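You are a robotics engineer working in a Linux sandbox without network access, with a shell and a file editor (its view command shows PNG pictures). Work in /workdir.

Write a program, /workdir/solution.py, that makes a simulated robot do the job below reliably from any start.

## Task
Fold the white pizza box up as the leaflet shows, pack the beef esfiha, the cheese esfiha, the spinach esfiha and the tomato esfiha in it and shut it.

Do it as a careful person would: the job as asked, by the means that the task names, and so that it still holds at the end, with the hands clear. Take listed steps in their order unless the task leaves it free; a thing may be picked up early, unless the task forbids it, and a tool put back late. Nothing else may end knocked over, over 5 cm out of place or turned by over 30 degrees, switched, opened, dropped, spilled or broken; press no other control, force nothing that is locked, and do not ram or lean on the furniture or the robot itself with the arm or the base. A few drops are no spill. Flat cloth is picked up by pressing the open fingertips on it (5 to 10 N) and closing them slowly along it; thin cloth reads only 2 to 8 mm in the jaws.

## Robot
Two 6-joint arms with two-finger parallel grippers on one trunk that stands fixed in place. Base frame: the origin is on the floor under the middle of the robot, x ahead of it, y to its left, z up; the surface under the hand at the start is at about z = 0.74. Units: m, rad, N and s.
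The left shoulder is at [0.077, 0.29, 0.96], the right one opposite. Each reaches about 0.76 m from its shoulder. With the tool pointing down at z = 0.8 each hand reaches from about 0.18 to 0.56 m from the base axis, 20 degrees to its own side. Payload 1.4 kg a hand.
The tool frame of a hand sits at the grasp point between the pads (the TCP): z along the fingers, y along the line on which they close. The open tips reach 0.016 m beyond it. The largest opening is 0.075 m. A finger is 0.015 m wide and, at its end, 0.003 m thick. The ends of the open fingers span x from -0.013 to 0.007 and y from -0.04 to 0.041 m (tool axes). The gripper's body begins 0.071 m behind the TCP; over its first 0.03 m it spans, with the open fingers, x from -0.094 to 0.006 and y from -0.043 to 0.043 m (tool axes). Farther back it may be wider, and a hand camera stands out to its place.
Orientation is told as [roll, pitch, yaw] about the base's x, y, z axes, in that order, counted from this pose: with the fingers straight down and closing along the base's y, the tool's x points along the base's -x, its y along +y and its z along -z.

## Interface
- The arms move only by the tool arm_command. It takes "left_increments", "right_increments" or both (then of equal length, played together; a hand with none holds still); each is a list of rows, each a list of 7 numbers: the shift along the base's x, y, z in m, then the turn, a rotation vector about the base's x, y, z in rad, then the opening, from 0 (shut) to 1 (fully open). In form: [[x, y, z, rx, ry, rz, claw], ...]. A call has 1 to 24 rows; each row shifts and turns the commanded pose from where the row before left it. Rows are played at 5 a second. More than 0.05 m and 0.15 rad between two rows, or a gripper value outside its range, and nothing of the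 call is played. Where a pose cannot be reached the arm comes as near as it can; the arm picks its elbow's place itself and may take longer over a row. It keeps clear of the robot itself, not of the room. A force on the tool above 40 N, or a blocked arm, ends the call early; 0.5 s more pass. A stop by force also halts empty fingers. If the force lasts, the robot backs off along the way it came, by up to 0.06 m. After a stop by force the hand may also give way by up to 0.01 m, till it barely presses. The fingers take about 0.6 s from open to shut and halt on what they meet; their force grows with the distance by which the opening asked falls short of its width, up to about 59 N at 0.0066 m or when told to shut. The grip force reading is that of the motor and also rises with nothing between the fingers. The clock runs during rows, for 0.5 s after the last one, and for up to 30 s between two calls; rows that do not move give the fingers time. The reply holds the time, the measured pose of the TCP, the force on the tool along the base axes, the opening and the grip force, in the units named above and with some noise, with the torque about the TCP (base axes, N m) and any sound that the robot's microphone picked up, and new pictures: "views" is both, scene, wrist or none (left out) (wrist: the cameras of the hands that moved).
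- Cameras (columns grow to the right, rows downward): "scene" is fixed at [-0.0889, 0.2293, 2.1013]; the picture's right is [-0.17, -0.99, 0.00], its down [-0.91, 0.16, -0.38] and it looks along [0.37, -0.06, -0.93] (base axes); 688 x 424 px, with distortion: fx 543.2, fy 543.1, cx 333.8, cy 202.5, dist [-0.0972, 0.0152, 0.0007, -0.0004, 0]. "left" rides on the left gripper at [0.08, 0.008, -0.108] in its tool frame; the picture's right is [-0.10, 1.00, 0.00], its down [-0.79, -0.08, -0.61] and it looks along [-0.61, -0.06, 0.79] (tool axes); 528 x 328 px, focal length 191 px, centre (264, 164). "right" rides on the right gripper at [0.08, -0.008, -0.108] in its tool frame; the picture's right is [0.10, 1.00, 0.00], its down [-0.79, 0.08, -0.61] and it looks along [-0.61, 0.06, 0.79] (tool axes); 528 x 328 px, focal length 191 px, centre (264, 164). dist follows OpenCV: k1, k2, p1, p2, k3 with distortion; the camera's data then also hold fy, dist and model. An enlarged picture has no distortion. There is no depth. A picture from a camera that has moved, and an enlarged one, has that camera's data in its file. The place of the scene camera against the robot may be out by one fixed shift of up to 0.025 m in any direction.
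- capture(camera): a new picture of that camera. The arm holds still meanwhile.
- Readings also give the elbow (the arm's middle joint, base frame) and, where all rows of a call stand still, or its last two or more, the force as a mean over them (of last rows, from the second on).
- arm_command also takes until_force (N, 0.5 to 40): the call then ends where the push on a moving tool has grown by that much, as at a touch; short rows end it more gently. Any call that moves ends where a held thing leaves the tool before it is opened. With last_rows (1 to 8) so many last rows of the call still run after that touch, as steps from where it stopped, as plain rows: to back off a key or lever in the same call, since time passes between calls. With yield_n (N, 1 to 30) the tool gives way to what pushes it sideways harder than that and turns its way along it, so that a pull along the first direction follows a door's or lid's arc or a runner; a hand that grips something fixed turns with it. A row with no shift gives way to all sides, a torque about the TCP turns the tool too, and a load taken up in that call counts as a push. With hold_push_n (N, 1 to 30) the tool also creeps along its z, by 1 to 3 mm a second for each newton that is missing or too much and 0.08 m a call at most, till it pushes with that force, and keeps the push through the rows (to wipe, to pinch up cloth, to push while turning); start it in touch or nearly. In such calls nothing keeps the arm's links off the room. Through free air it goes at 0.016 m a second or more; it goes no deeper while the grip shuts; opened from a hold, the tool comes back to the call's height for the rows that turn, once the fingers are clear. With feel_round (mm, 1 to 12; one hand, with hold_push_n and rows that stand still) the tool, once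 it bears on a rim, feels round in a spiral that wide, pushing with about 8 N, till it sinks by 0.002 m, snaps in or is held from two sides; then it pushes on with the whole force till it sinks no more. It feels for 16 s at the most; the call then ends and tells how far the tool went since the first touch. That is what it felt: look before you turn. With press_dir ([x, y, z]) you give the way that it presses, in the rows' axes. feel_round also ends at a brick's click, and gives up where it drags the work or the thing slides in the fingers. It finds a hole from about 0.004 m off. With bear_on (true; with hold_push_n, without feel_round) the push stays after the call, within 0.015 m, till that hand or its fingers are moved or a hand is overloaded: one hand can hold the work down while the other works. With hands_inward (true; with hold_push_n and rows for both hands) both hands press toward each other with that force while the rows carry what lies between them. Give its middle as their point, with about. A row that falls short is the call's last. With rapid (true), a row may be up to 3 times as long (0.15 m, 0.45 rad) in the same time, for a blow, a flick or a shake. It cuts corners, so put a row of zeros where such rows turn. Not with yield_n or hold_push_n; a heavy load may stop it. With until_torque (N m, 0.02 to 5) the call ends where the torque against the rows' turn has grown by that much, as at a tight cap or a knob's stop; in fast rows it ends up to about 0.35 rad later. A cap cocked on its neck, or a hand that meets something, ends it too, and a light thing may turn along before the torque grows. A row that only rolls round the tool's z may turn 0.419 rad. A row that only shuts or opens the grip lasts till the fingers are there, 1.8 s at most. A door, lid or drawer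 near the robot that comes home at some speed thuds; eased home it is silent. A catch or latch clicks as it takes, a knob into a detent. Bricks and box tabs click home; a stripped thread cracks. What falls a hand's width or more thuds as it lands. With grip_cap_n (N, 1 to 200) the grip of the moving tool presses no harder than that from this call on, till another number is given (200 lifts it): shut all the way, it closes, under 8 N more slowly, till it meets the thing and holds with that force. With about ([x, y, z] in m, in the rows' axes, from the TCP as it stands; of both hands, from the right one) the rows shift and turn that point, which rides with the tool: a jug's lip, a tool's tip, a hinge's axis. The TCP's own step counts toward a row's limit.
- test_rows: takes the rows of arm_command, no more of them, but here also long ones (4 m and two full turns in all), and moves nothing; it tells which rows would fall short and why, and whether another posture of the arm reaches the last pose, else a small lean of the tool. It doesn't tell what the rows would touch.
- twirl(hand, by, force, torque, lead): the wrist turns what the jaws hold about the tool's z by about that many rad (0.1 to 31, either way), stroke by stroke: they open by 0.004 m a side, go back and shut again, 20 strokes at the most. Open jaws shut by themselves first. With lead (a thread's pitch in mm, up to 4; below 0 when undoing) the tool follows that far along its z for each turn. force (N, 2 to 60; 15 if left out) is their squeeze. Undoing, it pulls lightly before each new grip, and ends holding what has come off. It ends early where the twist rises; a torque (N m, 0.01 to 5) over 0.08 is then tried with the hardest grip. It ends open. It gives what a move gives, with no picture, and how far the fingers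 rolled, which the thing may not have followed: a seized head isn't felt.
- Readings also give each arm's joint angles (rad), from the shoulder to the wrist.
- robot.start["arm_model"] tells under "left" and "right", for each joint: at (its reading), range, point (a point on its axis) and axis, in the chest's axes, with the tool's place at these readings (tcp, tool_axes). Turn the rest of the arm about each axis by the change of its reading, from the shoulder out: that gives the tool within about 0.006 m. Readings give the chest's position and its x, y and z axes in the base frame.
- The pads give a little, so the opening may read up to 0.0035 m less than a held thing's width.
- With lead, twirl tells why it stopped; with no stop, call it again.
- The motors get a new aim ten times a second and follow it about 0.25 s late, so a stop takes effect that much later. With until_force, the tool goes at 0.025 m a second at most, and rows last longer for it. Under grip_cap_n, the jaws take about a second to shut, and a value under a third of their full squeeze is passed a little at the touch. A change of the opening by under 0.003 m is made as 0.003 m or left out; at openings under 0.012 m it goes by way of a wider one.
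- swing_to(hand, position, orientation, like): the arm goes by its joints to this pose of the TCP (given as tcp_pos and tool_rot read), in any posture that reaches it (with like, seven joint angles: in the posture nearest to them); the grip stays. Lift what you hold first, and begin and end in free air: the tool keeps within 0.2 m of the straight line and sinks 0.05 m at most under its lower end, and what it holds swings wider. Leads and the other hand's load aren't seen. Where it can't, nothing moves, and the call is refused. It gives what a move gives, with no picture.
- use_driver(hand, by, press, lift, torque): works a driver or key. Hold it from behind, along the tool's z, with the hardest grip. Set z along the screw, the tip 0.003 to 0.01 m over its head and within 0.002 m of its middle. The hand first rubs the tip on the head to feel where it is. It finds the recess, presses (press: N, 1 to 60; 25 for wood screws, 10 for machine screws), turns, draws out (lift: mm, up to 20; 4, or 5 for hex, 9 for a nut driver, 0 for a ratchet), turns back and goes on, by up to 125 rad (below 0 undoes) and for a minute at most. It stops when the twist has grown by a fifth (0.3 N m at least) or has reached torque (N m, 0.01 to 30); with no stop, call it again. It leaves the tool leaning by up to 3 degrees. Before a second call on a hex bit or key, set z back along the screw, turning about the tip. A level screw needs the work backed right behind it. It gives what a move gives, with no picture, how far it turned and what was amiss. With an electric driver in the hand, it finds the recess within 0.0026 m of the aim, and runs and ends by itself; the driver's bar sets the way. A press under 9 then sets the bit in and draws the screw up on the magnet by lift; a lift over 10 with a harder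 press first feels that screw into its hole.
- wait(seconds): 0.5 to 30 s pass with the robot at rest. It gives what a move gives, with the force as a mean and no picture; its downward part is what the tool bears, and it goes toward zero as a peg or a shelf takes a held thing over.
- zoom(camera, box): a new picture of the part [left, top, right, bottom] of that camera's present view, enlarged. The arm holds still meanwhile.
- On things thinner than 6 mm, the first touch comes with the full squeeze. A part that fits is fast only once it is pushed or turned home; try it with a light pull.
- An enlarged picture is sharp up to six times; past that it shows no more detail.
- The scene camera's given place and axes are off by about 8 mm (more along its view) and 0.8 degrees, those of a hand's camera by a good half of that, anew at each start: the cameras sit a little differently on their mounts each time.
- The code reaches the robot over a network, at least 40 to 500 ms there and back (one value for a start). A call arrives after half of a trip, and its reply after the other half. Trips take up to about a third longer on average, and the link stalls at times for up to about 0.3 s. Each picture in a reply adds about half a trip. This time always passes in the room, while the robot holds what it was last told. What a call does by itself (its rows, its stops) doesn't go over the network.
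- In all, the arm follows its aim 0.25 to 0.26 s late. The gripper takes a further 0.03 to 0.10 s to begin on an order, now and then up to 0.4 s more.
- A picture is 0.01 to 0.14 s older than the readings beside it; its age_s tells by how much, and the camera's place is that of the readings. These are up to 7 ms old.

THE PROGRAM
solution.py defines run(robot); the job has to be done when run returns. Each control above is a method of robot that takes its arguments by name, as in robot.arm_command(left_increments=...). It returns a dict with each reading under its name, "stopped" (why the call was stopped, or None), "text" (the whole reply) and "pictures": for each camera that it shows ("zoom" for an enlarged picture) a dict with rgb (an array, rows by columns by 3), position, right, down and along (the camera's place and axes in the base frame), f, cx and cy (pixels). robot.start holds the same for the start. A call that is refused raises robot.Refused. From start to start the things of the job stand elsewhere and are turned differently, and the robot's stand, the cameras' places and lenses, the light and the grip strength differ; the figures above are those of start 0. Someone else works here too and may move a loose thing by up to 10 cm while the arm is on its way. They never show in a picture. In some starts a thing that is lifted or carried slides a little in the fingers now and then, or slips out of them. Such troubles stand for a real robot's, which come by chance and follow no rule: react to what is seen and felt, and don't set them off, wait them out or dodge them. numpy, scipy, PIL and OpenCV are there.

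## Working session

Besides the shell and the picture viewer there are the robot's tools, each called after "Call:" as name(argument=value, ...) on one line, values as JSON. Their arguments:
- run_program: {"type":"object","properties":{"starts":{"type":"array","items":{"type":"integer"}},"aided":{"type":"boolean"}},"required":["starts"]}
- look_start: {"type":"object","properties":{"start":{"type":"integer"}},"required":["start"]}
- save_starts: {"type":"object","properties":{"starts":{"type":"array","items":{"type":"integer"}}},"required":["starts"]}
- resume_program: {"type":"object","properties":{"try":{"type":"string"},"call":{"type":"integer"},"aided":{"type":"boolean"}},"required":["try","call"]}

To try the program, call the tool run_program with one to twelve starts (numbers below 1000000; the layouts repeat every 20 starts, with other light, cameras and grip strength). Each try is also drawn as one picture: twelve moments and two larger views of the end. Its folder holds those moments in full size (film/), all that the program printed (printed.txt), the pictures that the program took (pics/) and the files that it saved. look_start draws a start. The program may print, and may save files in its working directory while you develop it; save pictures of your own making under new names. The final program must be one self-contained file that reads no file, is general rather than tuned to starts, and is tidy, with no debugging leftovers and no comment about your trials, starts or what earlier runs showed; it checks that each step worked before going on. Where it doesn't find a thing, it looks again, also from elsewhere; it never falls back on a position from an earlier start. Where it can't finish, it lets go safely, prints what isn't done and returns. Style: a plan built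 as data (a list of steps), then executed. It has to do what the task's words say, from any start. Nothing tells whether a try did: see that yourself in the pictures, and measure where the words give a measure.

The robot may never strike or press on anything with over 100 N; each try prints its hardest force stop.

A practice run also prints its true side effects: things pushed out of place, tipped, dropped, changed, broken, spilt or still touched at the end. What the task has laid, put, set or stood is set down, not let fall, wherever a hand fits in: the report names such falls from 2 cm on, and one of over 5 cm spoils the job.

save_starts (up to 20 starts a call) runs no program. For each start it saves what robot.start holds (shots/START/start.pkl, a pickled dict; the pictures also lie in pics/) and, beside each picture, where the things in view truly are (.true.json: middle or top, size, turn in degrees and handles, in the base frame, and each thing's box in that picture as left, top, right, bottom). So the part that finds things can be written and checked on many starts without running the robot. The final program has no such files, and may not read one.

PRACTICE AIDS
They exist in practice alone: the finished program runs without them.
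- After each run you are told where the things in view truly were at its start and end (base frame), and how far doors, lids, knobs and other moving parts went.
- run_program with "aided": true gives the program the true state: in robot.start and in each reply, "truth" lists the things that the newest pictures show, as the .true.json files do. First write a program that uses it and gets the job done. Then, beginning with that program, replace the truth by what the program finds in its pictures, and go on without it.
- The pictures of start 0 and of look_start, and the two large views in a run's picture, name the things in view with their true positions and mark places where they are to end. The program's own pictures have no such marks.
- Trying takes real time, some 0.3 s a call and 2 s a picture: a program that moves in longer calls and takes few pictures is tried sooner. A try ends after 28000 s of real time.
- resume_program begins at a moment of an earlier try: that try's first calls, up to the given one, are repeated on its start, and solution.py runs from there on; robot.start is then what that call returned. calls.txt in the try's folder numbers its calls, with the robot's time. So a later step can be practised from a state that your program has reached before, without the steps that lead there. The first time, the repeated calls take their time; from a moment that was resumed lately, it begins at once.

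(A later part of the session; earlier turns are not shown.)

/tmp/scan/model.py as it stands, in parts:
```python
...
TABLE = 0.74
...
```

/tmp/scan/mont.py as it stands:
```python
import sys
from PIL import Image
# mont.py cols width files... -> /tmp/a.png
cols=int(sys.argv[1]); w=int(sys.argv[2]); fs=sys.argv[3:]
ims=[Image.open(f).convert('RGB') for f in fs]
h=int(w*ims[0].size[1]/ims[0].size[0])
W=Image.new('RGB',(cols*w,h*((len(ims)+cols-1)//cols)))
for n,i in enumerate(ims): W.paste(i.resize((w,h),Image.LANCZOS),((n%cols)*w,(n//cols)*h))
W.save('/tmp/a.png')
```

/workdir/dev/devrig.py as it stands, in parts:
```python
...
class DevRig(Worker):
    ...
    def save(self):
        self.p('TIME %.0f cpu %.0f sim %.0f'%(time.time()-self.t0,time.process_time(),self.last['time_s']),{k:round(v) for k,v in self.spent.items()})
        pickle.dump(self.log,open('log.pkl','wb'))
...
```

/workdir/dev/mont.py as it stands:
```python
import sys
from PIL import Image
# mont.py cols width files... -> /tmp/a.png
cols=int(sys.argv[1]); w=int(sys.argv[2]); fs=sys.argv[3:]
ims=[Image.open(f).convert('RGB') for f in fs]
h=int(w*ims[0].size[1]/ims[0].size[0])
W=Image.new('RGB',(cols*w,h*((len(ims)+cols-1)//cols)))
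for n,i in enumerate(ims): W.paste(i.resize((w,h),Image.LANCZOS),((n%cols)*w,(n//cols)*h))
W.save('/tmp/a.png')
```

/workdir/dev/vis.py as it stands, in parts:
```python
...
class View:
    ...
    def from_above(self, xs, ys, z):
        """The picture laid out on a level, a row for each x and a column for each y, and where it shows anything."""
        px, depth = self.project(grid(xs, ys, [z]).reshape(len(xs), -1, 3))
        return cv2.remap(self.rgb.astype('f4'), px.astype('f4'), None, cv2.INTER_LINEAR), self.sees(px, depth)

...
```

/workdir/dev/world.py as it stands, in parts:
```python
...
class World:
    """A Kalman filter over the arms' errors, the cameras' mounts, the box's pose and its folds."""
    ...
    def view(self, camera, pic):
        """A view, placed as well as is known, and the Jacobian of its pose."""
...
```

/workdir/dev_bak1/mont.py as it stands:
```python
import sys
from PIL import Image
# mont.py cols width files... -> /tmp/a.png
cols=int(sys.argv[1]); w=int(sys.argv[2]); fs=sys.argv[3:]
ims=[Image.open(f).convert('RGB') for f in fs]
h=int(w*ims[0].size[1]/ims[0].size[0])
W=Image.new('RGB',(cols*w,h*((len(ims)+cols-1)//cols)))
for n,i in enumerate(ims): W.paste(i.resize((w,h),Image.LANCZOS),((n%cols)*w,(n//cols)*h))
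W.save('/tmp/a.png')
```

Call:
run_program(starts=[17,3,8,10], aided=true)

```text
start 17: the program ran to its end; ended at 680 s after 343 calls; force stops 0; side effects: none; picture: runs/069_start17/film.png
truly, at the start (base frame, m): white pizza box middle [0.381, 0.153, 0.741], turned 14.0 degrees; beef esfiha middle [0.253, -0.211, 0.752], turned -97.0 degrees; white pizza box inside top [0.381, 0.155, 0.743], turned 14.0 degrees; cheese esfiha middle [0.327, -0.163, 0.752], turned -27.0 degrees; spinach esfiha middle [0.388, -0.227, 0.752], turned 43.0 degrees; tomato esfiha middle [0.462, -0.179, 0.752], turned 113.0 degrees; esfiha tray middle [0.358, -0.195, 0.744], turned -97.0 degrees; white pizza box left side middle [0.269, 0.125, 0.741], turned to 0.0 degrees (shut 90.0, open 0.0); white pizza box left front ear middle [0.299, 0.006, 0.741], turned to -0.0 degrees (shut 90.0, open 0.0); white pizza box front wall middle [0.41, 0.036, 0.741], turned to -0.0 degrees (shut 90.0, open 0.0); white pizza box wall top middle [0.417, 0.009, 0.741], turned to -0.0 degrees (shut 90.0, open 0.0); white pizza box inner wall middle [0.424, -0.017, 0.741], turned to 0.0 degrees (shut 90.0, open 0.0); white pizza box left back ear middle [0.24, 0.242, 0.741], turned to 0.0 degrees (shut 90.0, open 0.0); white pizza box back wall middle [0.352, 0.27, 0.741], turned to -0.0 degrees (shut 90.0, open 0.0); white pizza box right side middle [0.494, 0.181, 0.741], turned to 0.0 degrees (shut 90.0, open 0.0); white pizza box right front ear middle [0.523, 0.062, 0.741], turned to -0.0 degrees (shut 90.0, open 0.0)
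truly, at the end (base frame, m): white pizza box middle [0.359, 0.113, 0.741], turned -6.0 degrees; beef esfiha middle [0.253, -0.211, 0.752], turned -97.0 degrees; white pizza box inside top [0.36, 0.115, 0.743], turned -6.0 degrees; cheese esfiha middle [0.327, -0.163, 0.752], turned -27.0 degrees; spinach esfiha middle [0.388, -0.227, 0.752], turned 43.0 degrees; tomato esfiha middle [0.462, -0.179, 0.752], turned 113.0 degrees; white pizza box left back ear middle [0.304, 0.213, 0.767], turned to 89.8 degrees (shut 90.0, open 0.0); white pizza box right back ear middle [0.435, 0.199, 0.767], turned to 89.7 degrees (shut 90.0, open 0.0); white pizza box left side middle [0.267, 0.123, 0.766], turned to 87.4 degrees (shut 90.0, open 0.0); white pizza box back wall middle [0.372, 0.233, 0.742], turned to 0.2 degrees (shut 90.0, open 0.0); white pizza box right side middle [0.452, 0.103, 0.766], turned to 86.6 degrees (shut 90.0, open 0.0); white pizza box inner wall middle [0.349, 0.011, 0.794], turned to 56.8 degrees (shut 90.0, open 0.0); white pizza box left front ear middle [0.287, 0.027, 0.767], turned to 88.9 degrees (shut 90.0, open 0.0); white pizza box wall top middle [0.346, -0.012, 0.783], turned to 52.0 degrees (shut 90.0, open 0.0); white pizza box right front ear middle [0.413, 0.012, 0.767], turned to 87.5 degrees (shut 90.0, open 0.0); white pizza box lid middle [0.384, 0.348, 0.742], turned to -0.2 degrees (shut 90.0, open 0.0)
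truly, parts that move: white pizza box left side turns from 90 (shut) to 0 (open) degrees: 0 at the start, 0 to 147.2 on the way, 87.4 at the end; white pizza box left front ear turns from 90 (shut) to 0 (open) degrees: -0 at the start, -29.8 to 150.3 on the way, 88.9 at the end; white pizza box front wall turns from 90 (shut) to 0 (open) degrees: -0 at the start, -0.1 to 90.7 on the way, 51.6 at the end; white pizza box wall top turns from 90 (shut) to 0 (open) degrees: -0 at the start, -0.2 to 96.5 on the way, 52 at the end; white pizza box inner wall turns from 90 (shut) to 0 (open) degrees: 0 at the start, -0.1 to 98.3 on the way, 56.8 at the end; white pizza box left back ear turns from 90 (shut) to 0 (open) degrees: 0 at the start, -29.8 to 163.5 on the way, 89.8 at the end; white pizza box back wall turns from 90 (shut) to 0 (open) degrees: -0 at the start, -0.7 to 0.2 on the way, 0.2 at the end; white pizza box right side turns from 90 (shut) to 0 (open) degrees: 0 at the start, 0 to 146 on the way, 86.6 at the end
While trying to roll the front wall over the ears: the box is not where it was.
While trying to roll the front wall over the ears: the box is not where it was.
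While trying to roll the front wall over the ears: the box is not where it was.
GAVE UP 4 tries to roll the front wall over the ears have failed
TIME 683 cpu 121 sim 680 {'arm_command': 457, 'wait': 80, 'capture': 23, 'zoom': 1}

start 3: the program ran to its end; ended at 1552 s after 703 calls; force stops 0; side effects: none; picture: runs/069_start3/film.png
truly, at the start (base frame, m): white pizza box middle [0.475, 0.131, 0.741], turned -1.0 degrees; beef esfiha middle [0.599, -0.154, 0.752], turned 107.0 degrees; white pizza box inside top [0.475, 0.133, 0.743], turned -1.0 degrees; cheese esfiha middle [0.55, -0.227, 0.752], turned 177.0 degrees; spinach esfiha middle [0.469, -0.193, 0.752], turned -113.0 degrees; tomato esfiha middle [0.42, -0.266, 0.752], turned -43.0 degrees; white pizza box left front ear middle [0.357, 0.011, 0.741], turned to -0.0 degrees (shut 90.0, open 0.0); white pizza box left side middle [0.359, 0.133, 0.741], turned to 0.0 degrees (shut 90.0, open 0.0); white pizza box front wall middle [0.472, 0.01, 0.741], turned to -0.0 degrees (shut 90.0, open 0.0); white pizza box wall top middle [0.472, -0.017, 0.741], turned to -0.0 degrees (shut 90.0, open 0.0); white pizza box inner wall middle [0.471, -0.044, 0.741], turned to 0.0 degrees (shut 90.0, open 0.0); white pizza box left back ear middle [0.362, 0.254, 0.741], turned to 0.0 degrees (shut 90.0, open 0.0); esfiha tray middle [0.51, -0.21, 0.744], turned 107.0 degrees; white pizza box back wall middle [0.478, 0.252, 0.741], turned to -0.0 degrees (shut 90.0, open 0.0); white pizza box right front ear middle [0.588, 0.006, 0.741], turned to -0.0 degrees (shut 90.0, open 0.0); white pizza box right side middle [0.591, 0.128, 0.741], turned to 0.0 degrees (shut 90.0, open 0.0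)
truly, at the end (base frame, m): white pizza box middle [0.36, 0.095, 0.741], turned -3.0 degrees; white pizza box inside top [0.36, 0.096, 0.743], turned -3.0 degrees; white pizza box lid middle [0.36, 0.102, 0.788], turned to 93.4 degrees (shut 90.0, open 0.0); white pizza box wall top middle [0.354, 0.001, 0.79], turned to 83.0 degrees (shut 90.0, open 0.0); white pizza box left lid wing middle [0.273, 0.104, 0.769], turned to 89.8 degrees (shut 90.0, open 0.0); white pizza box left side middle [0.268, 0.1, 0.766], turned to 89.5 degrees (shut 90.0, open 0.0); white pizza box inner wall middle [0.354, 0.005, 0.767], turned to 96.1 degrees (shut 90.0, open 0.0); white pizza box front wall middle [0.354, -0.002, 0.766], turned to 89.4 degrees (shut 90.0, open 0.0); white pizza box back wall middle [0.365, 0.192, 0.766], turned to 87.4 degrees (shut 90.0, open 0.0); white pizza box left back ear middle [0.3, 0.192, 0.766], turned to 89.7 degrees (shut 90.0, open 0.0); white pizza box right side middle [0.451, 0.089, 0.766], turned to 89.5 degrees (shut 90.0, open 0.0); white pizza box right back ear middle [0.43, 0.184, 0.766], turned to 89.4 degrees (shut 90.0, open 0.0); esfiha tray middle [0.51, -0.21, 0.744], turned 107.0 degrees
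truly, parts that move: white pizza box left front ear turns from 90 (shut) to 0 (open) degrees: -0 at the start, -28.7 to 164 on the way, 89.6 at the end; white pizza box left side turns from 90 (shut) to 0 (open) degrees: 0 at the start, 0 to 146.9 on the way, 89.5 at the end; white pizza box front wall turns from 90 (shut) to 0 (open) degrees: -0 at the start, -0.1 to 91.4 on the way, 89.4 at the end; white pizza box wall top turns from 90 (shut) to 0 (open) degrees: -0 at the start, -0.2 to 95.3 on the way, 83 at the end; white pizza box inner wall turns from 90 (shut) to 0 (open) degrees: 0 at the start, 0 to 111.2 on the way, 96.1 at the end; white pizza box left back ear turns from 90 (shut) to 0 (open) degrees: 0 at the start, -28.6 to 163.1 on the way, 89.7 at the end; white pizza box back wall turns from 90 (shut) to 0 (open) degrees: -0 at the start, -1.3 to 90.5 on the way, 87.4 at the end; white pizza box right front ear turns from 90 (shut) to 0 (open) degrees: -0 at the start, -27.9 to 154.2 on the way, 89.6 at the end
While trying to fold in the far front ear: no clear way for the hands.
While trying to fold in the far wing: the edge slipped off the finger.
While trying to pack the cheese esfiha: a pose is out of reach.
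While trying to pack the cheese esfiha: a pose is out of reach.
While trying to pack the cheese esfiha: the cheese esfiha is not where it was.
TIME 1371 cpu 199 sim 1551 {'arm_command': 998, 'wait': 116, 'capture': 56, 'zoom': 2}

start 8: the program ran to its end; ended at 955 s after 479 calls; force stops 0; side effects: none; picture: runs/069_start8/film.png
truly, at the start (base frame, m): white pizza box middle [0.457, 0.051, 0.741], turned 19.0 degrees; beef esfiha middle [0.513, -0.221, 0.752], turned 120.0 degrees; white pizza box inside top [0.457, 0.052, 0.743], turned 19.0 degrees; cheese esfiha middle [0.483, -0.304, 0.752], turned -170.0 degrees; spinach esfiha middle [0.396, -0.29, 0.752], turned -100.0 degrees; tomato esfiha middle [0.365, -0.372, 0.752], turned -30.0 degrees; white pizza box left side middle [0.348, 0.012, 0.741], turned to 0.0 degrees (shut 90.0, open 0.0); white pizza box left back ear middle [0.309, 0.126, 0.741], turned to 0.0 degrees (shut 90.0, open 0.0); white pizza box left front ear middle [0.389, -0.103, 0.741], turned to -0.0 degrees (shut 90.0, open 0.0); white pizza box back wall middle [0.418, 0.165, 0.741], turned to -0.0 degrees (shut 90.0, open 0.0); esfiha tray middle [0.439, -0.297, 0.744], turned 120.0 degrees; white pizza box left lid wing middle [0.278, 0.242, 0.741], turned to 0.0 degrees (shut 90.0, open 0.0); white pizza box front wall middle [0.497, -0.063, 0.741], turned to -0.0 degrees (shut 90.0, open 0.0); white pizza box wall top middle [0.506, -0.089, 0.741], turned to -0.0 degrees (shut 90.0, open 0.0); white pizza box inner wall middle [0.515, -0.115, 0.741], turned to 0.0 degrees (shut 90.0, open 0.0); white pizza box lid middle [0.379, 0.274, 0.741], turned to 0.0 degrees (shut 90.0, open 0.0)
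truly, at the end (base frame, m): white pizza box middle [0.37, 0.199, 0.741], turned -8.0 degrees; beef esfiha middle [0.513, -0.221, 0.752], turned 120.0 degrees; white pizza box inside top [0.37, 0.201, 0.743], turned -8.0 degrees; cheese esfiha middle [0.483, -0.304, 0.752], turned -170.0 degrees; spinach esfiha middle [0.396, -0.29, 0.752], turned -100.0 degrees; tomato esfiha middle [0.365, -0.372, 0.752], turned -30.0 degrees; white pizza box left back ear middle [0.318, 0.301, 0.767], turned to 89.4 degrees (shut 90.0, open 0.0); white pizza box right back ear middle [0.449, 0.285, 0.767], turned to 83.9 degrees (shut 90.0, open 0.0); white pizza box left side middle [0.278, 0.212, 0.766], turned to 87.1 degrees (shut 90.0, open 0.0); white pizza box back wall middle [0.387, 0.319, 0.742], turned to 0.2 degrees (shut 90.0, open 0.0); white pizza box right side middle [0.462, 0.187, 0.766], turned to 86.7 degrees (shut 90.0, open 0.0); white pizza box inner wall middle [0.355, 0.092, 0.799], turned to 70.9 degrees (shut 90.0, open 0.0); white pizza box left front ear middle [0.294, 0.116, 0.767], turned to 89.0 degrees (shut 90.0, open 0.0); white pizza box lid middle [0.403, 0.433, 0.742], turned to -0.3 degrees (shut 90.0, open 0.0); white pizza box right front ear middle [0.42, 0.098, 0.767], turned to 89.0 degrees (shut 90.0, open 0.0); white pizza box front wall middle [0.355, 0.089, 0.761], turned to 52.0 degrees (shut 90.0, open 0.0)
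truly, parts that move: white pizza box left side turns from 90 (shut) to 0 (open) degrees: 0 at the start, 0 to 146.5 on the way, 87.1 at the end; white pizza box left back ear turns from 90 (shut) to 0 (open) degrees: 0 at the start, -27.9 to 163 on the way, 89.4 at the end; white pizza box left front ear turns from 90 (shut) to 0 (open) degrees: -0 at the start, -27.9 to 163.9 on the way, 89 at the end; white pizza box back wall turns from 90 (shut) to 0 (open) degrees: -0 at the start, -1.8 to 0.8 on the way, 0.2 at the end; white pizza box left lid wing turns from 90 (shut) to 0 (open) degrees: 0 at the start, 0 to 0.4 on the way, 0.4 at the end; white pizza box front wall turns from 90 (shut) to 0 (open) degrees: -0 at the start, -3.5 to 91.5 on the way, 52 at the end; white pizza box wall top turns from 90 (shut) to 0 (open) degrees: -0 at the start, -5.7 to 94.8 on the way, 22.3 at the end; white pizza box inner wall turns from 90 (shut) to 0 (open) degrees: 0 at the start, 0 to 120.7 on the way, 70.9 at the end
While trying to roll the front wall over the ears: the wall does not roll over.
While trying to roll the front wall over the ears: the wall does not roll over.
GAVE UP 4 tries to roll the front wall over the ears have failed
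TIME 945 cpu 164 sim 955 {'arm_command': 652, 'wait': 89, 'capture': 37, 'zoom': 2}

start 10: the program ran to its end; ended at 264 s after 135 calls; force stops 1, the hardest at 40 N; side effects: esfiha box right back ear is still touched; picture: runs/069_start10/film.png
truly, at the start (base frame, m): white pizza box middle [0.51, 0.199, 0.741], turned 18.0 degrees; beef esfiha middle [0.468, -0.176, 0.752], turned -85.0 degrees; white pizza box inside top [0.51, 0.201, 0.743], turned 18.0 degrees; cheese esfiha middle [0.531, -0.115, 0.752], turned -15.0 degrees; spinach esfiha middle [0.604, -0.165, 0.752], turned 55.0 degrees; tomato esfiha middle [0.667, -0.104, 0.752], turned 125.0 degrees; white pizza box left side middle [0.4, 0.164, 0.741], turned to 0.0 degrees (shut 90.0, open 0.0); white pizza box left back ear middle [0.364, 0.278, 0.741], turned to 0.0 degrees (shut 90.0, open 0.0); white pizza box left front ear middle [0.438, 0.047, 0.741], turned to -0.0 degrees (shut 90.0, open 0.0); white pizza box back wall middle [0.473, 0.314, 0.741], turned to -0.0 degrees (shut 90.0, open 0.0); white pizza box front wall middle [0.547, 0.084, 0.741], turned to -0.0 degrees (shut 90.0, open 0.0); white pizza box wall top middle [0.556, 0.058, 0.741], turned to -0.0 degrees (shut 90.0, open 0.0); white pizza box left lid wing middle [0.336, 0.395, 0.741], turned to 0.0 degrees (shut 90.0, open 0.0); white pizza box inner wall middle [0.564, 0.033, 0.741], turned to 0.0 degrees (shut 90.0, open 0.0); white pizza box right side middle [0.62, 0.235, 0.741], turned to 0.0 degrees (shut 90.0, open 0.0); white pizza box lid middle [0.438, 0.424, 0.741], turned to 0.0 degrees (shut 90.0, open 0.0)
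truly, at the end (base frame, m): white pizza box middle [0.178, -0.123, 0.143], turned 180.0 degrees; beef esfiha middle [0.468, -0.176, 0.752], turned -85.0 degrees; cheese esfiha middle [0.531, -0.115, 0.752], turned -15.0 degrees; spinach esfiha middle [0.604, -0.165, 0.752], turned 55.0 degrees; tomato esfiha middle [0.667, -0.104, 0.752], turned 125.0 degrees
truly, parts that move: white pizza box left side turns from 90 (shut) to 0 (open) degrees: 0 at the start, 0 to 145.9 on the way, 84.8 at the end; white pizza box left back ear turns from 90 (shut) to 0 (open) degrees: 0 at the start, -27.1 to 0 on the way, -12.2 at the end; white pizza box left front ear turns from 90 (shut) to 0 (open) degrees: -0 at the start, -27.2 to -0 on the way, -12.1 at the end; white pizza box back wall turns from 90 (shut) to 0 (open) degrees: -0 at the start, -2.1 to 0.1 on the way, -2.1 at the end; white pizza box front wall turns from 90 (shut) to 0 (open) degrees: -0 at the start, -0 to 0.2 on the way, 0.2 at the end; white pizza box wall top turns from 90 (shut) to 0 (open) degrees: -0 at the start, -0 to -0 on the way, -0 at the end; white pizza box left lid wing turns from 90 (shut) to 0 (open) degrees: 0 at the start, 0 to 0 on the way, 0 at the end; white pizza box inner wall turns from 90 (shut) to 0 (open) degrees: 0 at the start, 0 to 0 on the way, -0 at the end
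While trying to raise the far side wall: the box is not where it was.
GAVE UP the box is not to be seen
TIME 251 cpu 39 sim 264 {'arm_command': 163, 'wait': 31, 'capture': 16, 'zoom': 2}
```

```bash
cd /workdir/runs; ls -l --time-style=full-iso 069*/log.pkl | cut -c25-; sed -n '/roll the front/,$p' 069_start17/trace.txt | grep -vE " (prise|rise|felt|in|locate) " | cut -c1-175 | head -50
```

```text
 15497258 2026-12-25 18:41:24.304051371 +0000 069_start10/log.pkl
 27618251 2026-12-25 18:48:36.680031953 +0000 069_start17/log.pkl
 52578204 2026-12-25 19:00:02.776001142 +0000 069_start3/log.pkl
 35484628 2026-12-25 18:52:56.708020276 +0000 069_start8/log.pkl
== roll the front wall over the ears 0.2 @246 535s
246 plan (0.16491447530773803, array([ 0.,  1.,  5., 15.,  0.]), array([-0.6, 39.3])) 
250 see (0.74, 48) [-8.2 -1.1 -0.7]
257 see (0.75, 49) [-7.5 -1.9 -0.6]
280 roll r [   1.2 -195.4   41.9] F [ 1. -0.  0.] (array([-1.,  2.]), 0.0523, 0.0) inner=1 top=1 front=43 fearF=88 [-7.8 -2.  -0.5]
281 roll r [   0.7 -154.9   68.5] F [-0. -2. -2.] (array([ 1., -0.]), 0.0521, 0.1) front=67 [-7.8 -2.  -0.5]
282 roll r [   0.  -112.9   79.1] F [-3. -5.  0.] (array([2., 3.]), 0.0521, 0.0) inner=6 top=7 front=90 fearF=90 [-7.8 -2.  -0.5]
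283 roll r [  0.4 -99.5  76. ] F [ 4. -1.  0.] (array([3., 3.]), 0.0521, 0.1) inner=13 top=18 fearF=93 fearN=93 [-7.8 -2.  -0.5]
284 roll r [  0.6 -90.6  69.3] F [-2. -5.  4.] (array([2., 3.]), 0.055, 0.1) top=33 sideF=85 [-7.8 -2.  -0.5]
285 roll r [  1.2 -81.7  59. ] F [2. 1. 4.] (array([5., 4.]), 0.0552, 0.2) top=51 [-7.8 -2.  -0.5]
286 roll r [  2.2 -80.2  44.5] F [-2. -2.  5.] (array([3., 2.]), 0.0552, 0.7) top=75 front=88 sideN=86 sideF=86 [-7.8 -2.  -0.5]
287 roll r [  2.4 -83.8  37.5] F [-2. -1.  6.] (array([-0.,  3.]), 0.0526, 1.2) top=93 front=82 fearF=89 fearN=89 sideN=90 sideF=90 [-7.8 -2.  -0.5]
288 roll r [  2.4 -83.4  32.9] F [-0.  1.  6.] (array([-2.,  3.]), 0.0446, 1.2) top=84 inner=36 front=84 [-7.8 -2.  -0.5]
289 roll r [  2.6 -84.8  26.6] F [-3. -1.  4.] (array([-2.,  1.]), 0.036, 1.1) inner=54 front=87 [-7.8 -2.  -0.5]
290 roll r [  2.8 -86.6  22.7] F [-2. -1.  4.] (array([-2.,  2.]), 0.0271, 0.7) top=95 inner=55 front=88 [-7.8 -2.  -0.5]
291 roll r [  1.7 -88.3  21.4] F [0. 1. 7.] (array([0., 4.]), 0.0197, 8.9) top=96 inner=62 [-7.6 -2.  -0.5]
292 roll r [  0.9 -89.2  21.2] F [3. 0. 9.] (array([4., 5.]), 0.0149, 37.1) top=79 inner=88 front=90 sideN=89 sideF=89 [-7.2 -2.  -0.5]
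294 down r [  1.  -89.2  21.6] F [ 4. -0. 21.] (40, 13.4, 35.3) top=74 inner=96 [-7.2 -2.  -0.5]
295 down r [ -0.1 -90.2  21.5] F [ 0. -3. 28.] (24, 13.4, 24.3)  [-7.2 -2.  -0.5]
296 down r [  0.2 -90.   22. ] F [ 1. -2. 26.] (17, 13.4, 18.8)  [-7.2 -2.  -0.5]
297 down r [  0.3 -90.1  21.1] F [ 0. -2. 27.] (13, 13.899999999999999, 13.7)  [-7.2 -2.  -0.5]
298 down r [  0.5 -90.1  21.1] F [ 1. -1. 25.] (10, 13.899999999999999, 13.4)  [-7.2 -2.  -0.5]
299 down r [  1.6 -88.9  17.1] F [ 1. -0. 18.] (8, 14.4, 9.5) inner=98 [-7.2 -2.  -0.5]
307 box [350. 111.  -7.] [-9.4 -2.4 -0.7] inner=57(-55) top=52(-50)
== roll the front wall over the ears 0.2 @307 616s
307 plan (0.16488628292237117, array([ 0.,  1.,  5., 15.,  0.]), array([-0.6, 39.3])) 
311 see (0.32, -9) [-9.5 -2.4 -0.7]
311 BACK OFF the box is not where it was
319 box [350. 111.  -7.] [-9.5 -1.8 -0.8] inner=57(-56) top=52(-51) front=52(-27)
== roll the front wall over the ears 0.2 @319 640s
319 plan (0.16500699049465242, array([ 0.,  1.,  5., 15.,  0.]), array([-0.6, 39.3])) 
323 see (0.36, 1) [-9.5 -1.8 -0.8]
323 BACK OFF the box is not where it was
331 box [350. 111.  -7.] [-9.7 -1.8 -0.7] inner=57(-56) top=52(-51) front=52(-28)
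== roll the front wall over the ears 0.2 @331 662s
331 plan (0.16499007862188514, array([ 0.,  1.,  5., 15.,  0.]), array([-0.6, 39.3])) 
335 see (0.35, -1) [-9.7 -1.8 -0.7]
335 BACK OFF the box is not where it was
343 box [349. 111.  -7.] [-9.7 -1.8 -0.7] inner=57(-54) top=52(-49)
GAVE UP 4 tries to roll the front wall over the ears have failed
TIME 683 cpu 121 sim 680 {'arm_command': 457, 'wait': 80, 'capture': 23, 'zoom': 1}
```

```bash
cd /workdir/runs; sed -n '/roll the front/,$p' 069_start8/trace.txt | grep -vE " (prise|rise|felt|in|locate) " | cut -c1-175 | head -32; echo; sed -n '/roll the front/,/wing/p' 069_start3/trace.txt | grep -E " (roll|down|box) |HEARD" | cut -c1-175 | tail -17
```

```text
== roll the front wall over the ears 0.3 @308 710s
308 plan (0.26300950309322757, array([ 0.,  1.,  5., 15., 10.]), array([ 4.4, 42.7])) 
312 see (0.71, 27) [-6.9  4.3  0.3]
320 see (0.72, 28) [-6.8  5.   0.4]
342 roll r [   6.  -194.6   41.7] F [-2. -2.  1.] (array([1., 1.]), 0.0516, 0.0) inner=1 top=1 front=44 [-6.9  4.9  0.1]
343 roll r [   7.  -153.2   72. ] F [-2. -3.  0.] (array([3., 2.]), 0.0516, 0.0) front=71 [-6.9  4.9  0.1]
344 roll r [   6.  -113.2   78.2] F [-3. -8.  0.] (array([2., 1.]), 0.0512, 0.1) inner=8 top=9 front=91 [-6.9  4.9  0.1]
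345 roll r [  5.9 -99.8  74.3] F [-1. -8.  1.] (array([3., 0.]), 0.0512, 0.0) inner=13 top=22 fearF=95 fearN=113 [-6.9  4.9  0.1]
346 roll r [  6.2 -90.7  67.5] F [-1. -4.  5.] (array([3., 1.]), 0.0544, 0.1) top=37 fearF=98 fearN=114 sideF=78 [-6.9  4.9  0.1]
347 roll r [  6.6 -83.7  57.2] F [-1. -4.  4.] (array([3., 1.]), 0.0572, 0.1) top=55 fearF=103 sideF=81 [-6.9  4.9  0.1]
348 roll r [  7.  -80.3  45.8] F [2. 1. 7.] (array([3., 2.]), 0.0572, 0.7) top=71 inner=15 fearF=104 fearN=108 sideF=86 [-6.9  4.9  0.1]
349 roll r [  8.3 -80.5  36.4] F [-2. -1.  6.] (array([3., 1.]), 0.0524, 1.4) top=90 inner=14 front=90 fearF=100 fearN=102 sideF=91 sideN=92 [-6.9  4.9  0.1]
350 roll r [  7.3 -77.   36.5] F [-1. -2. 11.] (array([4., 5.]), 0.044, 2.6) top=88 inner=21 fearN=101 [-6.9  4.9  0.1]
351 roll r [  8.5 -86.4  27.4] F [-1. -2.  5.] (array([-3.,  1.]), 0.036, 0.9) top=92 inner=48 front=88 fearF=90 fearN=91 sideF=89 [-6.9  4.9  0.1]
352 roll r [  7.3 -88.4  22.8] F [-3. -5.  3.] (array([-3.,  1.]), 0.0276, 1.0) top=95 inner=60 fearN=90 [-6.9  4.9  0.1]
353 roll r [  7.7 -88.2  21.8] F [3. 3. 5.] (array([0., 3.]), 0.02, 13.3) inner=65 front=89 sideN=90 [-6.9  4.9  0.1]
354 roll r [  6.8 -89.3  21.7] F [ 0. -5.  4.] (array([4., 5.]), 0.0156, 41.4) inner=87 top=78 front=90 [-6.9  4.9  0.1]
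356 down r [  7.2 -89.1  22.9] F [ 2.  0. 17.] (40, 14.4, 28.2) inner=93 top=75 sideN=89 [-6.9  4.9  0.1]
357 down r [  6.8 -89.5  22.8] F [ 0. -2. 23.] (24, 14.4, 21.7)  [-6.9  4.9  0.1]
358 down r [  6.8 -89.6  22.8] F [-0. -2. 24.] (17, 14.4, 21.0)  [-6.9  4.9  0.1]
359 down r [  6.9 -89.1  22.3] F [ 1. -2. 23.] (13, 14.8, 12.7)  [-6.9  4.9  0.1]
360 down r [  6.6 -89.1  22.2] F [ 1. -2. 22.] (10, 14.8, 13.1)  [-6.9  4.9  0.1]
361 down r [  7.1 -88.5  17.1] F [ 0. -1. 16.] (8, 15.2, 8.2) inner=96 front=89 [-6.9  4.9  0.1]
369 box [360. 202.  -8.] [-7.   4.7  0.1] sideF=87(+0) inner=56(-24) top=53(-1)
== roll the front wall over the ears 0.9 @369 795s
369 plan (0.904387195676826, array([  0.,   0.,  10., -15.,  20.]), array([ 0., 60.])) 
374 see (0.84, 74) [-7.1  4.8  0. ]
382 see (0.83, 75) [-6.8  4.4  0.2]
384 roll r [   5.9 -108.1   57.2] F [-1. -2. -0.] (array([1., 0.]), 0.0516, 0.1)  [-6.5  4.6  0.3]
385 roll r [   4.2 -107.6   55.6] F [-1. -3.  1.] (array([ 1., -2.]), 0.0516, 0.1)  [-6.5  4.6  0.3]
386 roll r [  3.4 -86.9  43.2] F [-1. -5.  3.] (array([-3., -4.]), 0.0516, 0.2) inner=58 top=57 front=68 fearN=99 fearF=100 sideF=88 sideN=88 [-6.5  4.6  0.3]
387 roll r [  3.  -84.4  43.8] F [1. 2. 2.] (array([-1., -4.]), 0.0516, 0.6) front=70 fearN=102 fearF=103 [-6.5  4.6  0.3]

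332 roll r [  0.4 -90.   66.9] F [-2. -5.  3.] (array([3., 1.]), 0.0545, 0.1) top=36 fearF=99 fearN=111 sideF=77 [1.9 6.  1.4]
333 roll r [  1.  -82.8  56.6] F [-3. -5.  4.] (array([4., 2.]), 0.0545, 0.2) top=54 fearF=103 sideF=80 [1.9 6.  1.4]
334 roll r [  2.4 -79.6  43.9] F [-3. -2.  5.] (array([4., 1.]), 0.0547, 0.8) top=74 fearN=102 sideF=86 [1.9 6.  1.4]
335 roll r [  2.6 -82.7  34.3] F [-1.  0.  4.] (array([ 1., -0.]), 0.052, 1.5) top=95 front=87 fearF=95 fearN=93 sideN=91 sideF=92 [1.9 6.  1.4]
336 roll r [  1.8 -82.8  31.1] F [-2. -3.  6.] (array([-1.,  1.]), 0.0445, 0.9) top=94 inner=27 fearF=93 fearN=92 [1.9 6.  1.4]
337 roll r [  1.6 -85.9  25. ] F [-3. -3.  5.] (array([-3., -0.]), 0.0365, 1.2) top=92 inner=47 fearF=91 fearN=90 [1.9 6.  1.4]
338 roll r [  1.3 -86.3  23. ] F [-2. -2.  5.] (array([-1.,  2.]), 0.0268, 1.0) inner=56 front=88 [1.9 6.  1.4]
339 roll r [  0.1 -89.2  22.2] F [2. 4. 7.] (array([-1.,  5.]), 0.0194, 10.9) top=95 inner=64 fearF=90 sideN=90 [1.9 6.  1.4]
340 roll r [ -0.2 -91.   21.5] F [-3. -7.  7.] (array([2., 6.]), 0.0139, 34.0) top=74 inner=95 front=90 sideN=89 sideF=89 [1.9 6.  1.4]
342 down r [ -0.4 -92.8  23.2] F [ 1. -3. 17.] (40, 8.6, 36.3) inner=111 top=69 [1.9 6.  1.4]
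343 down r [ -0.9 -93.9  22.9] F [ 0. -0. 26.] (24, 8.8, 24.9) inner=107 top=73 [1.9 6.  1.4]
HEARD 344 heard: click, click
344 down r [ -1.  -93.5  21.9] F [ 0. -2. 26.] (17, 9.2, 19.3) inner=100 top=81 [1.9 6.  1.4]
345 down r [  0.5 -92.   18.1] F [ 1. -0. 20.] (13, 9.4, 13.8) inner=98 top=83 [1.9 6.  1.4]
346 down r [  0.2 -92.   17.4] F [ 1. -1. 19.] (10, 9.4, 12.7)  [1.9 6.  1.4]
347 down r [  2.  -92.1  11.6] F [-0.  1. 12.] (8, 9.5, 6.8)  [1.9 6.  1.4]
355 box [352. 198.  -7.] [1.8 4.6 1.3] sideF=89(+0) top=83(+0) inner=96(+2) front=89(+2)
```

```bash
cd /workdir/runs; grep -vE " (prise|felt|in|tips) " 069_start10/trace.txt | cut -c1-150 | sed -n '7,60p'
```

```text
25 locate (0.95, 103) [13.5 -8.4 -1.7]
29 locate (0.98, 112) [13.8 -7.4 -1.2]
29 table 0.139 0.764 
33 locate (0.91, 161) [14.  -7.4 -1.3]
37 locate (0.91, 100) [14.6 -3.6 -0.8]
41 locate (0.8, 82) [14.9 -2.4 -0.6]
46 locate (0.95, 74) [14.6 -4.5 -0.8]
50 locate (0.9, 134) [14.7 -5.3 -0.7]
58 food t[ 7. -3.] c[ 8. -3.] b[ 9. -4.] s[ 7. -4.] 
== raise the near side wall 2.0 @58 76s
58 plan ('left', [1.95, 11.15], array([ 0.,  1., 10., 15.]), array([ -4.6, -61.4])) 
62 see (0.97, 73) [14.7 -5.4 -0.7]
68 see (0.96, 72) [15.  -5.6 -0.6]
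85 over l [-55.7  -3.3  25.5] F [-6.  0. 16.]  sideN=142 fearN=-14 bearN=-14 [ 8.9 -9.7  3. ]
86 over l [-54.5  -3.7  23.8] F [-3. -0. 11.]  sideN=146 fearN=-27 bearN=-27 [ 8.7 -9.7  3. ]
93 locate (0.91, 131) [ 8.7 -9.7  3. ]
93 box [535. 198.  14.] [17.1 -4.8 -0.6] bearN=-12(+0) sideN=86(+3) fearN=-12(-1)
== raise the far side wall 30.0 @93 144s
93 place (array([370., 140.,   0.]), 0.4) 
93 plan (0.0, 'left', 'sideN', array([1., 0., 0.])) 
97 see (0.84, 60) [17.1 -4.8 -0.6]
99 pinched l [-92.1  -0.8  23.3] F [ 0.  0. -0.] 2.5 sideN=90 fearN=-12 bearN=-12 [15.1 -6.6 -0.9]
MOVED 100 white pizza [-160.  -57.    1.]
105 locate (0.87, 129) [14.8 -4.8 -0.5]
105 box [367. 145.  -0.] [11.2  0.1 -0.5] 
105 plan ('left', [0.44, 30.0], array([-25.,   1.,  10., -15.]), array([-9. ,  4.4])) 
109 see (0.93, 63) [11.2  0.1 -0.5]
115 see (0.11, -28) [16.4 -1.4 -0.9]
115 BACK OFF the box is not where it was
MOVED 117 white pizza [-16.  -6. -13.]
MOVED 118 white pizza [-39. -30. -45.]
HEARD 119 heard: thud
MOVED 119 white pizza [ -68. -132. -398.]
HEARD 120 heard: thud
MOVED 120 white pizza [ -52. -100. -145.]
123 locate (0.29, -20) [192.4 267.  179.9]
127 locate (0.32, -6) [192.4 267.  179.9]
131 locate (0.42, 10) [192.4 267.  179.9]
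135 locate (0.34, -4) [192.4 267.  179.9]
GAVE UP the box is not to be seen
TIME 251 cpu 39 sim 264 {'arm_command': 163, 'wait': 31, 'capture': 16, 'zoom': 2}
```

View /workdir/runs/069_start10/film.png

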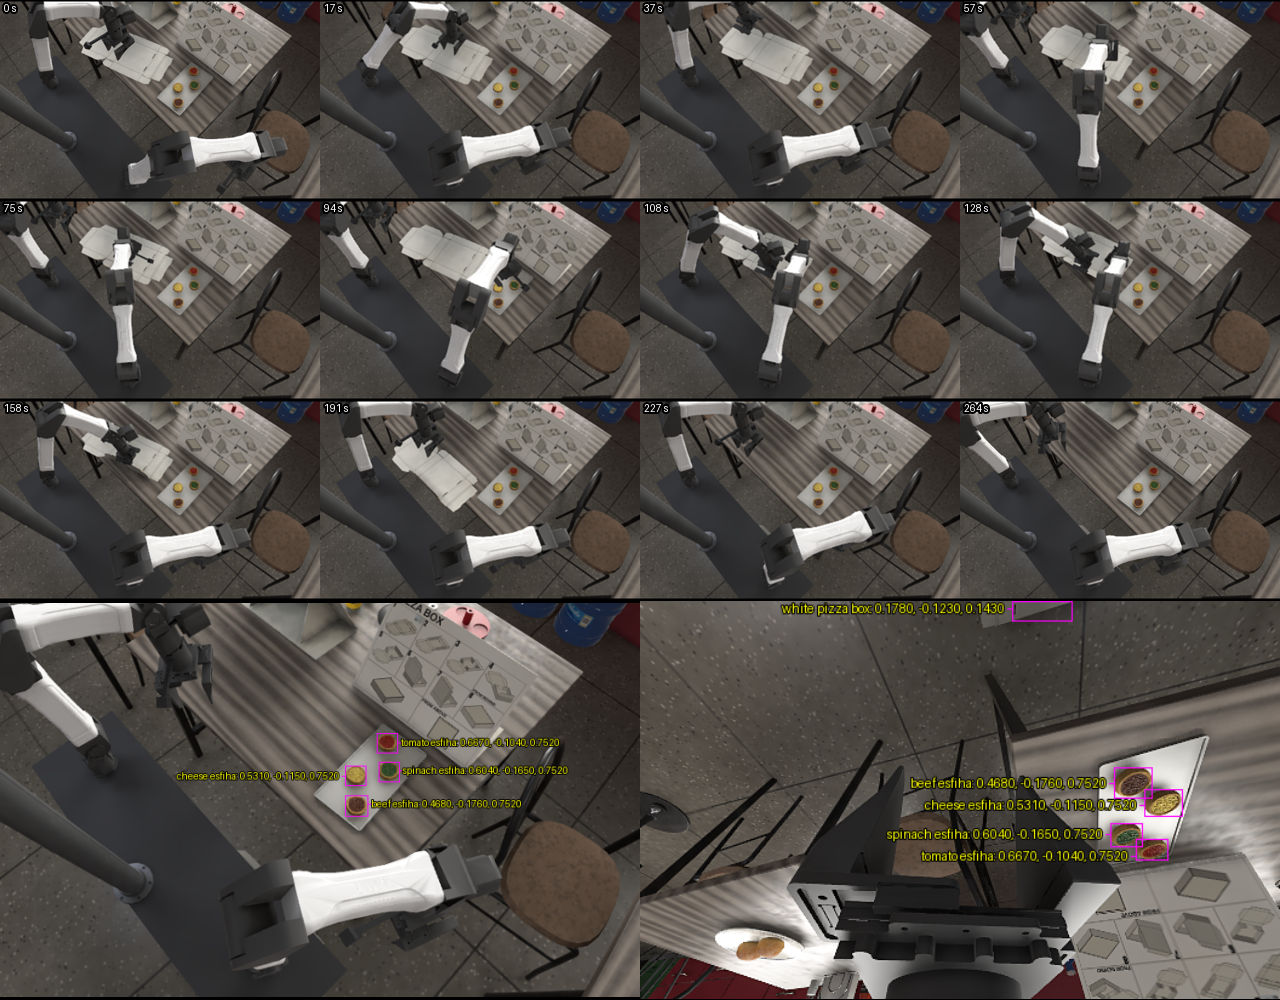

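```bash
cd /workdir/dev; cat find.py; grep -h " table " ../runs/069*/brief.txt; python3 - <<'EOF'
import pickle
from PIL import Image
L=pickle.load(open('/workdir/runs/069_start10/log.pkl','rb'))
for e in L:
    if e[0] in(25,29): Image.fromarray(e[5]['left']['rgb']).save(f'/tmp/v{e[0]}.png')
EOF
python3 mont.py 2 640 /tmp/v25.png /tmp/v29.png
```

```text
from space import *

FOOD_RADIUS, FOOD_HEIGHT, FOOD_FLOOR = .027, .017, TABLE + .004
# Which way each filling differs from the crust, in red and in green.
FILLINGS = {'beef': unit((-.6, -.8)), 'cheese': unit((.6, .8)), 'spinach': unit((-1, -.2)), 'tomato': unit((0, -1))}
FOOD_POINTS = np.vstack([spin(UP, np.arange(0, 360, 15)) @ vec(r, 0, FOOD_HEIGHT) for r in (.009, .018, FOOD_RADIUS)])
TRAY = vec(.15, .0775)
TRAY_CORNERS = vec((1, 1, 1), (-1, 1, 1), (-1, -1, 1), (1, -1, 1)) * (*TRAY, .006)
TRAY_SIDES = np.roll(TRAY_CORNERS, -1, 0) - TRAY_CORNERS
TRAY_RIM = (TRAY_CORNERS[:, None] + TRAY_SIDES[:, None] * np.linspace(.01, .99, 30)[:, None]).reshape(-1, 3)


def table_limits(views, card):
    """Where the table begins and where the leaflets' stands rise from it: the long steps from dark to bright on either side of the card's middle."""
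    xs, ys = np.arange(.1, .95, .002), np.arange(-.25, .62, .005)
    bare = cKDTree(card[:, :2]).query(grid(xs, ys), distance_upper_bound=.012)[0].reshape(len(xs), -1) > 1
    total, count = np.zeros((2, len(xs) - 6))
    for v in views:
        rgb, seen = v.from_above(xs, ys, TABLE)
        light, seen = np.log(rgb.mean(2) + 10), seen & bare
        seen = seen[6:] & seen[:-6]
        total += (np.clip(light[6:] - light[:-6], -.7, .7) * seen).sum(1)
        count += seen.sum(1)
    step, xs = total / (count + 25), xs[3:-3]
    before, behind = step * (xs < card[:, 0].mean() - .04), step * (xs > card[:, 0].max() - .01)
    if behind.max() < .15:
        return None
    return xs[before.argmax()] if before.max() > .28 else PLATFORM[1][0], xs[behind.argmax()]


def find_food(view, far):
    """The esfihas that a view shows: filling -> place."""
    step = .0015
    xs, ys = np.arange(.12, far + .04, step), np.arange(-.5, .45, step)
    rgb, seen = view.from_above(xs, ys, FOOD_FLOOR + FOOD_HEIGHT * .6)
    light = rgb.sum(2)
    rgb = (rgb + 4) / np.median(rgb[seen & (light >= np.percentile(light[seen], 80))] + 4, axis=0)
    colour = np.clip((.72 - rgb.min(2) / rgb.max(2)) / .2, 0, 1) * seen
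    offsets = grid(*[np.arange(-25, 26)] * 2).reshape(51, 51, 2) * step
    r = np.linalg.norm(offsets, axis=2) / FOOD_RADIUS
    disc, round_it = r < .95, (r > 1.15) & (r < 1.35)
    match = cv2.filter2D(np.float32(colour), -1, np.float32(disc / disc.sum() - round_it / round_it.sum()))[25:-25, 25:-25]
    found = {}
    while match.max() > .6:
        i, j = np.unravel_index(match.argmax(), match.shape)
        match[max(i - 25, 0):i + 26, max(j - 25, 0):j + 26] = 0
        patch, weight = rgb[i:i + 51, j:j + 51], colour[i:i + 51, j:j + 51] * (r < 1.2)
        filling, crust = (np.median(patch[part], axis=0) for part in (r < .55, (r > .8) & (r < .95)))
        if seen[i:i + 51, j:j + 51][r < 1].mean() > .93 and .45 < crust[1] / crust[0] < 1.25 and crust[2] < .85 * crust[1]:
            name = max(FILLINGS, key=lambda k: FILLINGS[k] @ np.log(filling / crust)[:2])
            found.setdefault(name, np.r_[(xs[i + 25], ys[j + 25]) + np.tensordot(weight, offsets) / weight.sum(), FOOD_FLOOR])
    return found


def find_tray(view, food):
    """The tray's pose: where its outline lies best on the view's edges, under the esfihas."""
    g = grid(*[np.arange(-.09, .091, .006)] * 2, np.radians(np.arange(-90, 90, 3)))
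    places = box_pose(*(g + np.r_[food.mean(0)[:2], 0]).T)
    places = places[(np.abs(apply(inv(places), food)[..., :2]) < TRAY - .02).all((1, 2))]
    return best_places(view, places, TRAY_RIM, np.repeat(TRAY_SIDES, 30, 0), np.zeros(120, bool), .008, 1)[0] if len(places) else None
29 table 0.139 0.764 
29 table 0.168 0.540 
29 table 0.139 0.718 
29 table 0.139 0.638 
```

View /tmp/a.png

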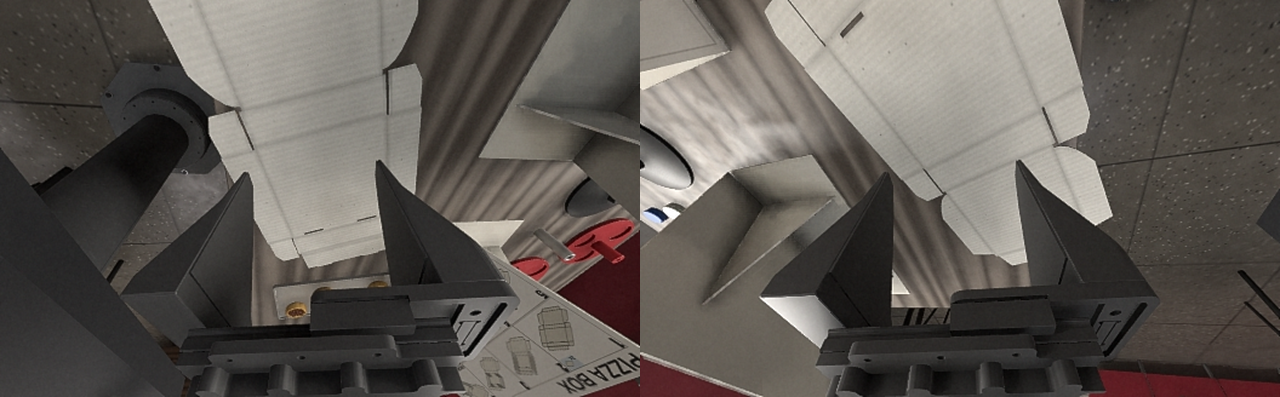

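Call:
save_starts(starts=[20,21,22,23,24,25,26,27,28,29,30,31,32,33,34,35,36,37,38,39])

```text
shots/20: start.pkl, pics/000_scene.true.json, pics/000_right.true.json, pics/000_left.true.json
shots/21: start.pkl, pics/000_scene.true.json, pics/000_right.true.json, pics/000_left.true.json
shots/22: start.pkl, pics/000_scene.true.json, pics/000_right.true.json, pics/000_left.true.json
shots/23: start.pkl, pics/000_scene.true.json, pics/000_right.true.json, pics/000_left.true.json
shots/24: start.pkl, pics/000_scene.true.json, pics/000_right.true.json, pics/000_left.true.json
shots/25: start.pkl, pics/000_scene.true.json, pics/000_right.true.json, pics/000_left.true.json
shots/26: start.pkl, pics/000_scene.true.json, pics/000_right.true.json, pics/000_left.true.json
shots/27: start.pkl, pics/000_scene.true.json, pics/000_right.true.json, pics/000_left.true.json
shots/28: start.pkl, pics/000_scene.true.json, pics/000_right.true.json, pics/000_left.true.json
shots/29: start.pkl, pics/000_scene.true.json, pics/000_right.true.json, pics/000_left.true.json
shots/30: start.pkl, pics/000_scene.true.json, pics/000_right.true.json, pics/000_left.true.json
shots/31: start.pkl, pics/000_scene.true.json, pics/000_right.true.json, pics/000_left.true.json
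shots/32: start.pkl, pics/000_scene.true.json, pics/000_right.true.json, pics/000_left.true.json
shots/33: start.pkl, pics/000_scene.true.json, pics/000_right.true.json, pics/000_left.true.json
shots/34: start.pkl, pics/000_scene.true.json, pics/000_right.true.json, pics/000_left.true.json
shots/35: start.pkl, pics/000_scene.true.json, pics/000_right.true.json, pics/000_left.true.json
shots/36: start.pkl, pics/000_scene.true.json, pics/000_right.true.json, pics/000_left.true.json
shots/37: start.pkl, pics/000_scene.true.json, pics/000_right.true.json, pics/000_left.true.json
shots/38: start.pkl, pics/000_scene.true.json, pics/000_right.true.json, pics/000_left.true.json
shots/39: start.pkl, pics/000_scene.true.json, pics/000_right.true.json, pics/000_left.true.json
```

```bash
cd /workdir/dev; cat t42.py | head -12; cat > t50.py <<'EOF'
from devrig import *
from t42 import truth
from PIL import Image
E=[.205,.155,.155,.305,.155,.255,.305,.205,.255,.255,.355,.305,.305,.155,.255,.255,.305,.155,.205,.255]
ims=[]
for s in range(40):
    st=pickle.load(open(f'/workdir/shots/{s}/start.pkl','rb')); W=World(st)
    v=W.view('right',st['pictures']['right'])
    xs,ys=np.arange(.16,.48,.002),np.arange(-.5,.1,.004)
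    rgb,seen=v.from_above(xs,ys,TABLE); im=np.uint8(np.clip(rgb*seen[...,None]*1.6,0,255)); i=int((E[s%20]-.16)/.002)
    if i>=0: im[i,:6]=im[i,-6:]=(255,0,0)
    ims.append(np.pad(im,((2,2),(2,2),(0,0)),constant_values=255))
Image.fromarray(np.vstack([np.hstack(ims[k:k+8]) for k in range(0,40,8)])).save('/tmp/a.png')
EOF
python3 t50.py
```

```text
from devrig import *
import json
def truth(s):
    T={}
    for c in ('scene','left','right'):
        for x in json.load(open(f'../shots/{s}/pics/000_{c}.true.json'))['things']: T[x['name']]=x
    return {'truth':list(T.values())}
def find(W,v,places,blur):
    i,P,along,free=rim_points(W.base,W.angles,v.T[:3,3])
    return best_places(v,places,apply(inv(W.base),P),along@W.base[:3,:3],free,blur,3)
if __name__=='__main__':
  for s in range(20):
```

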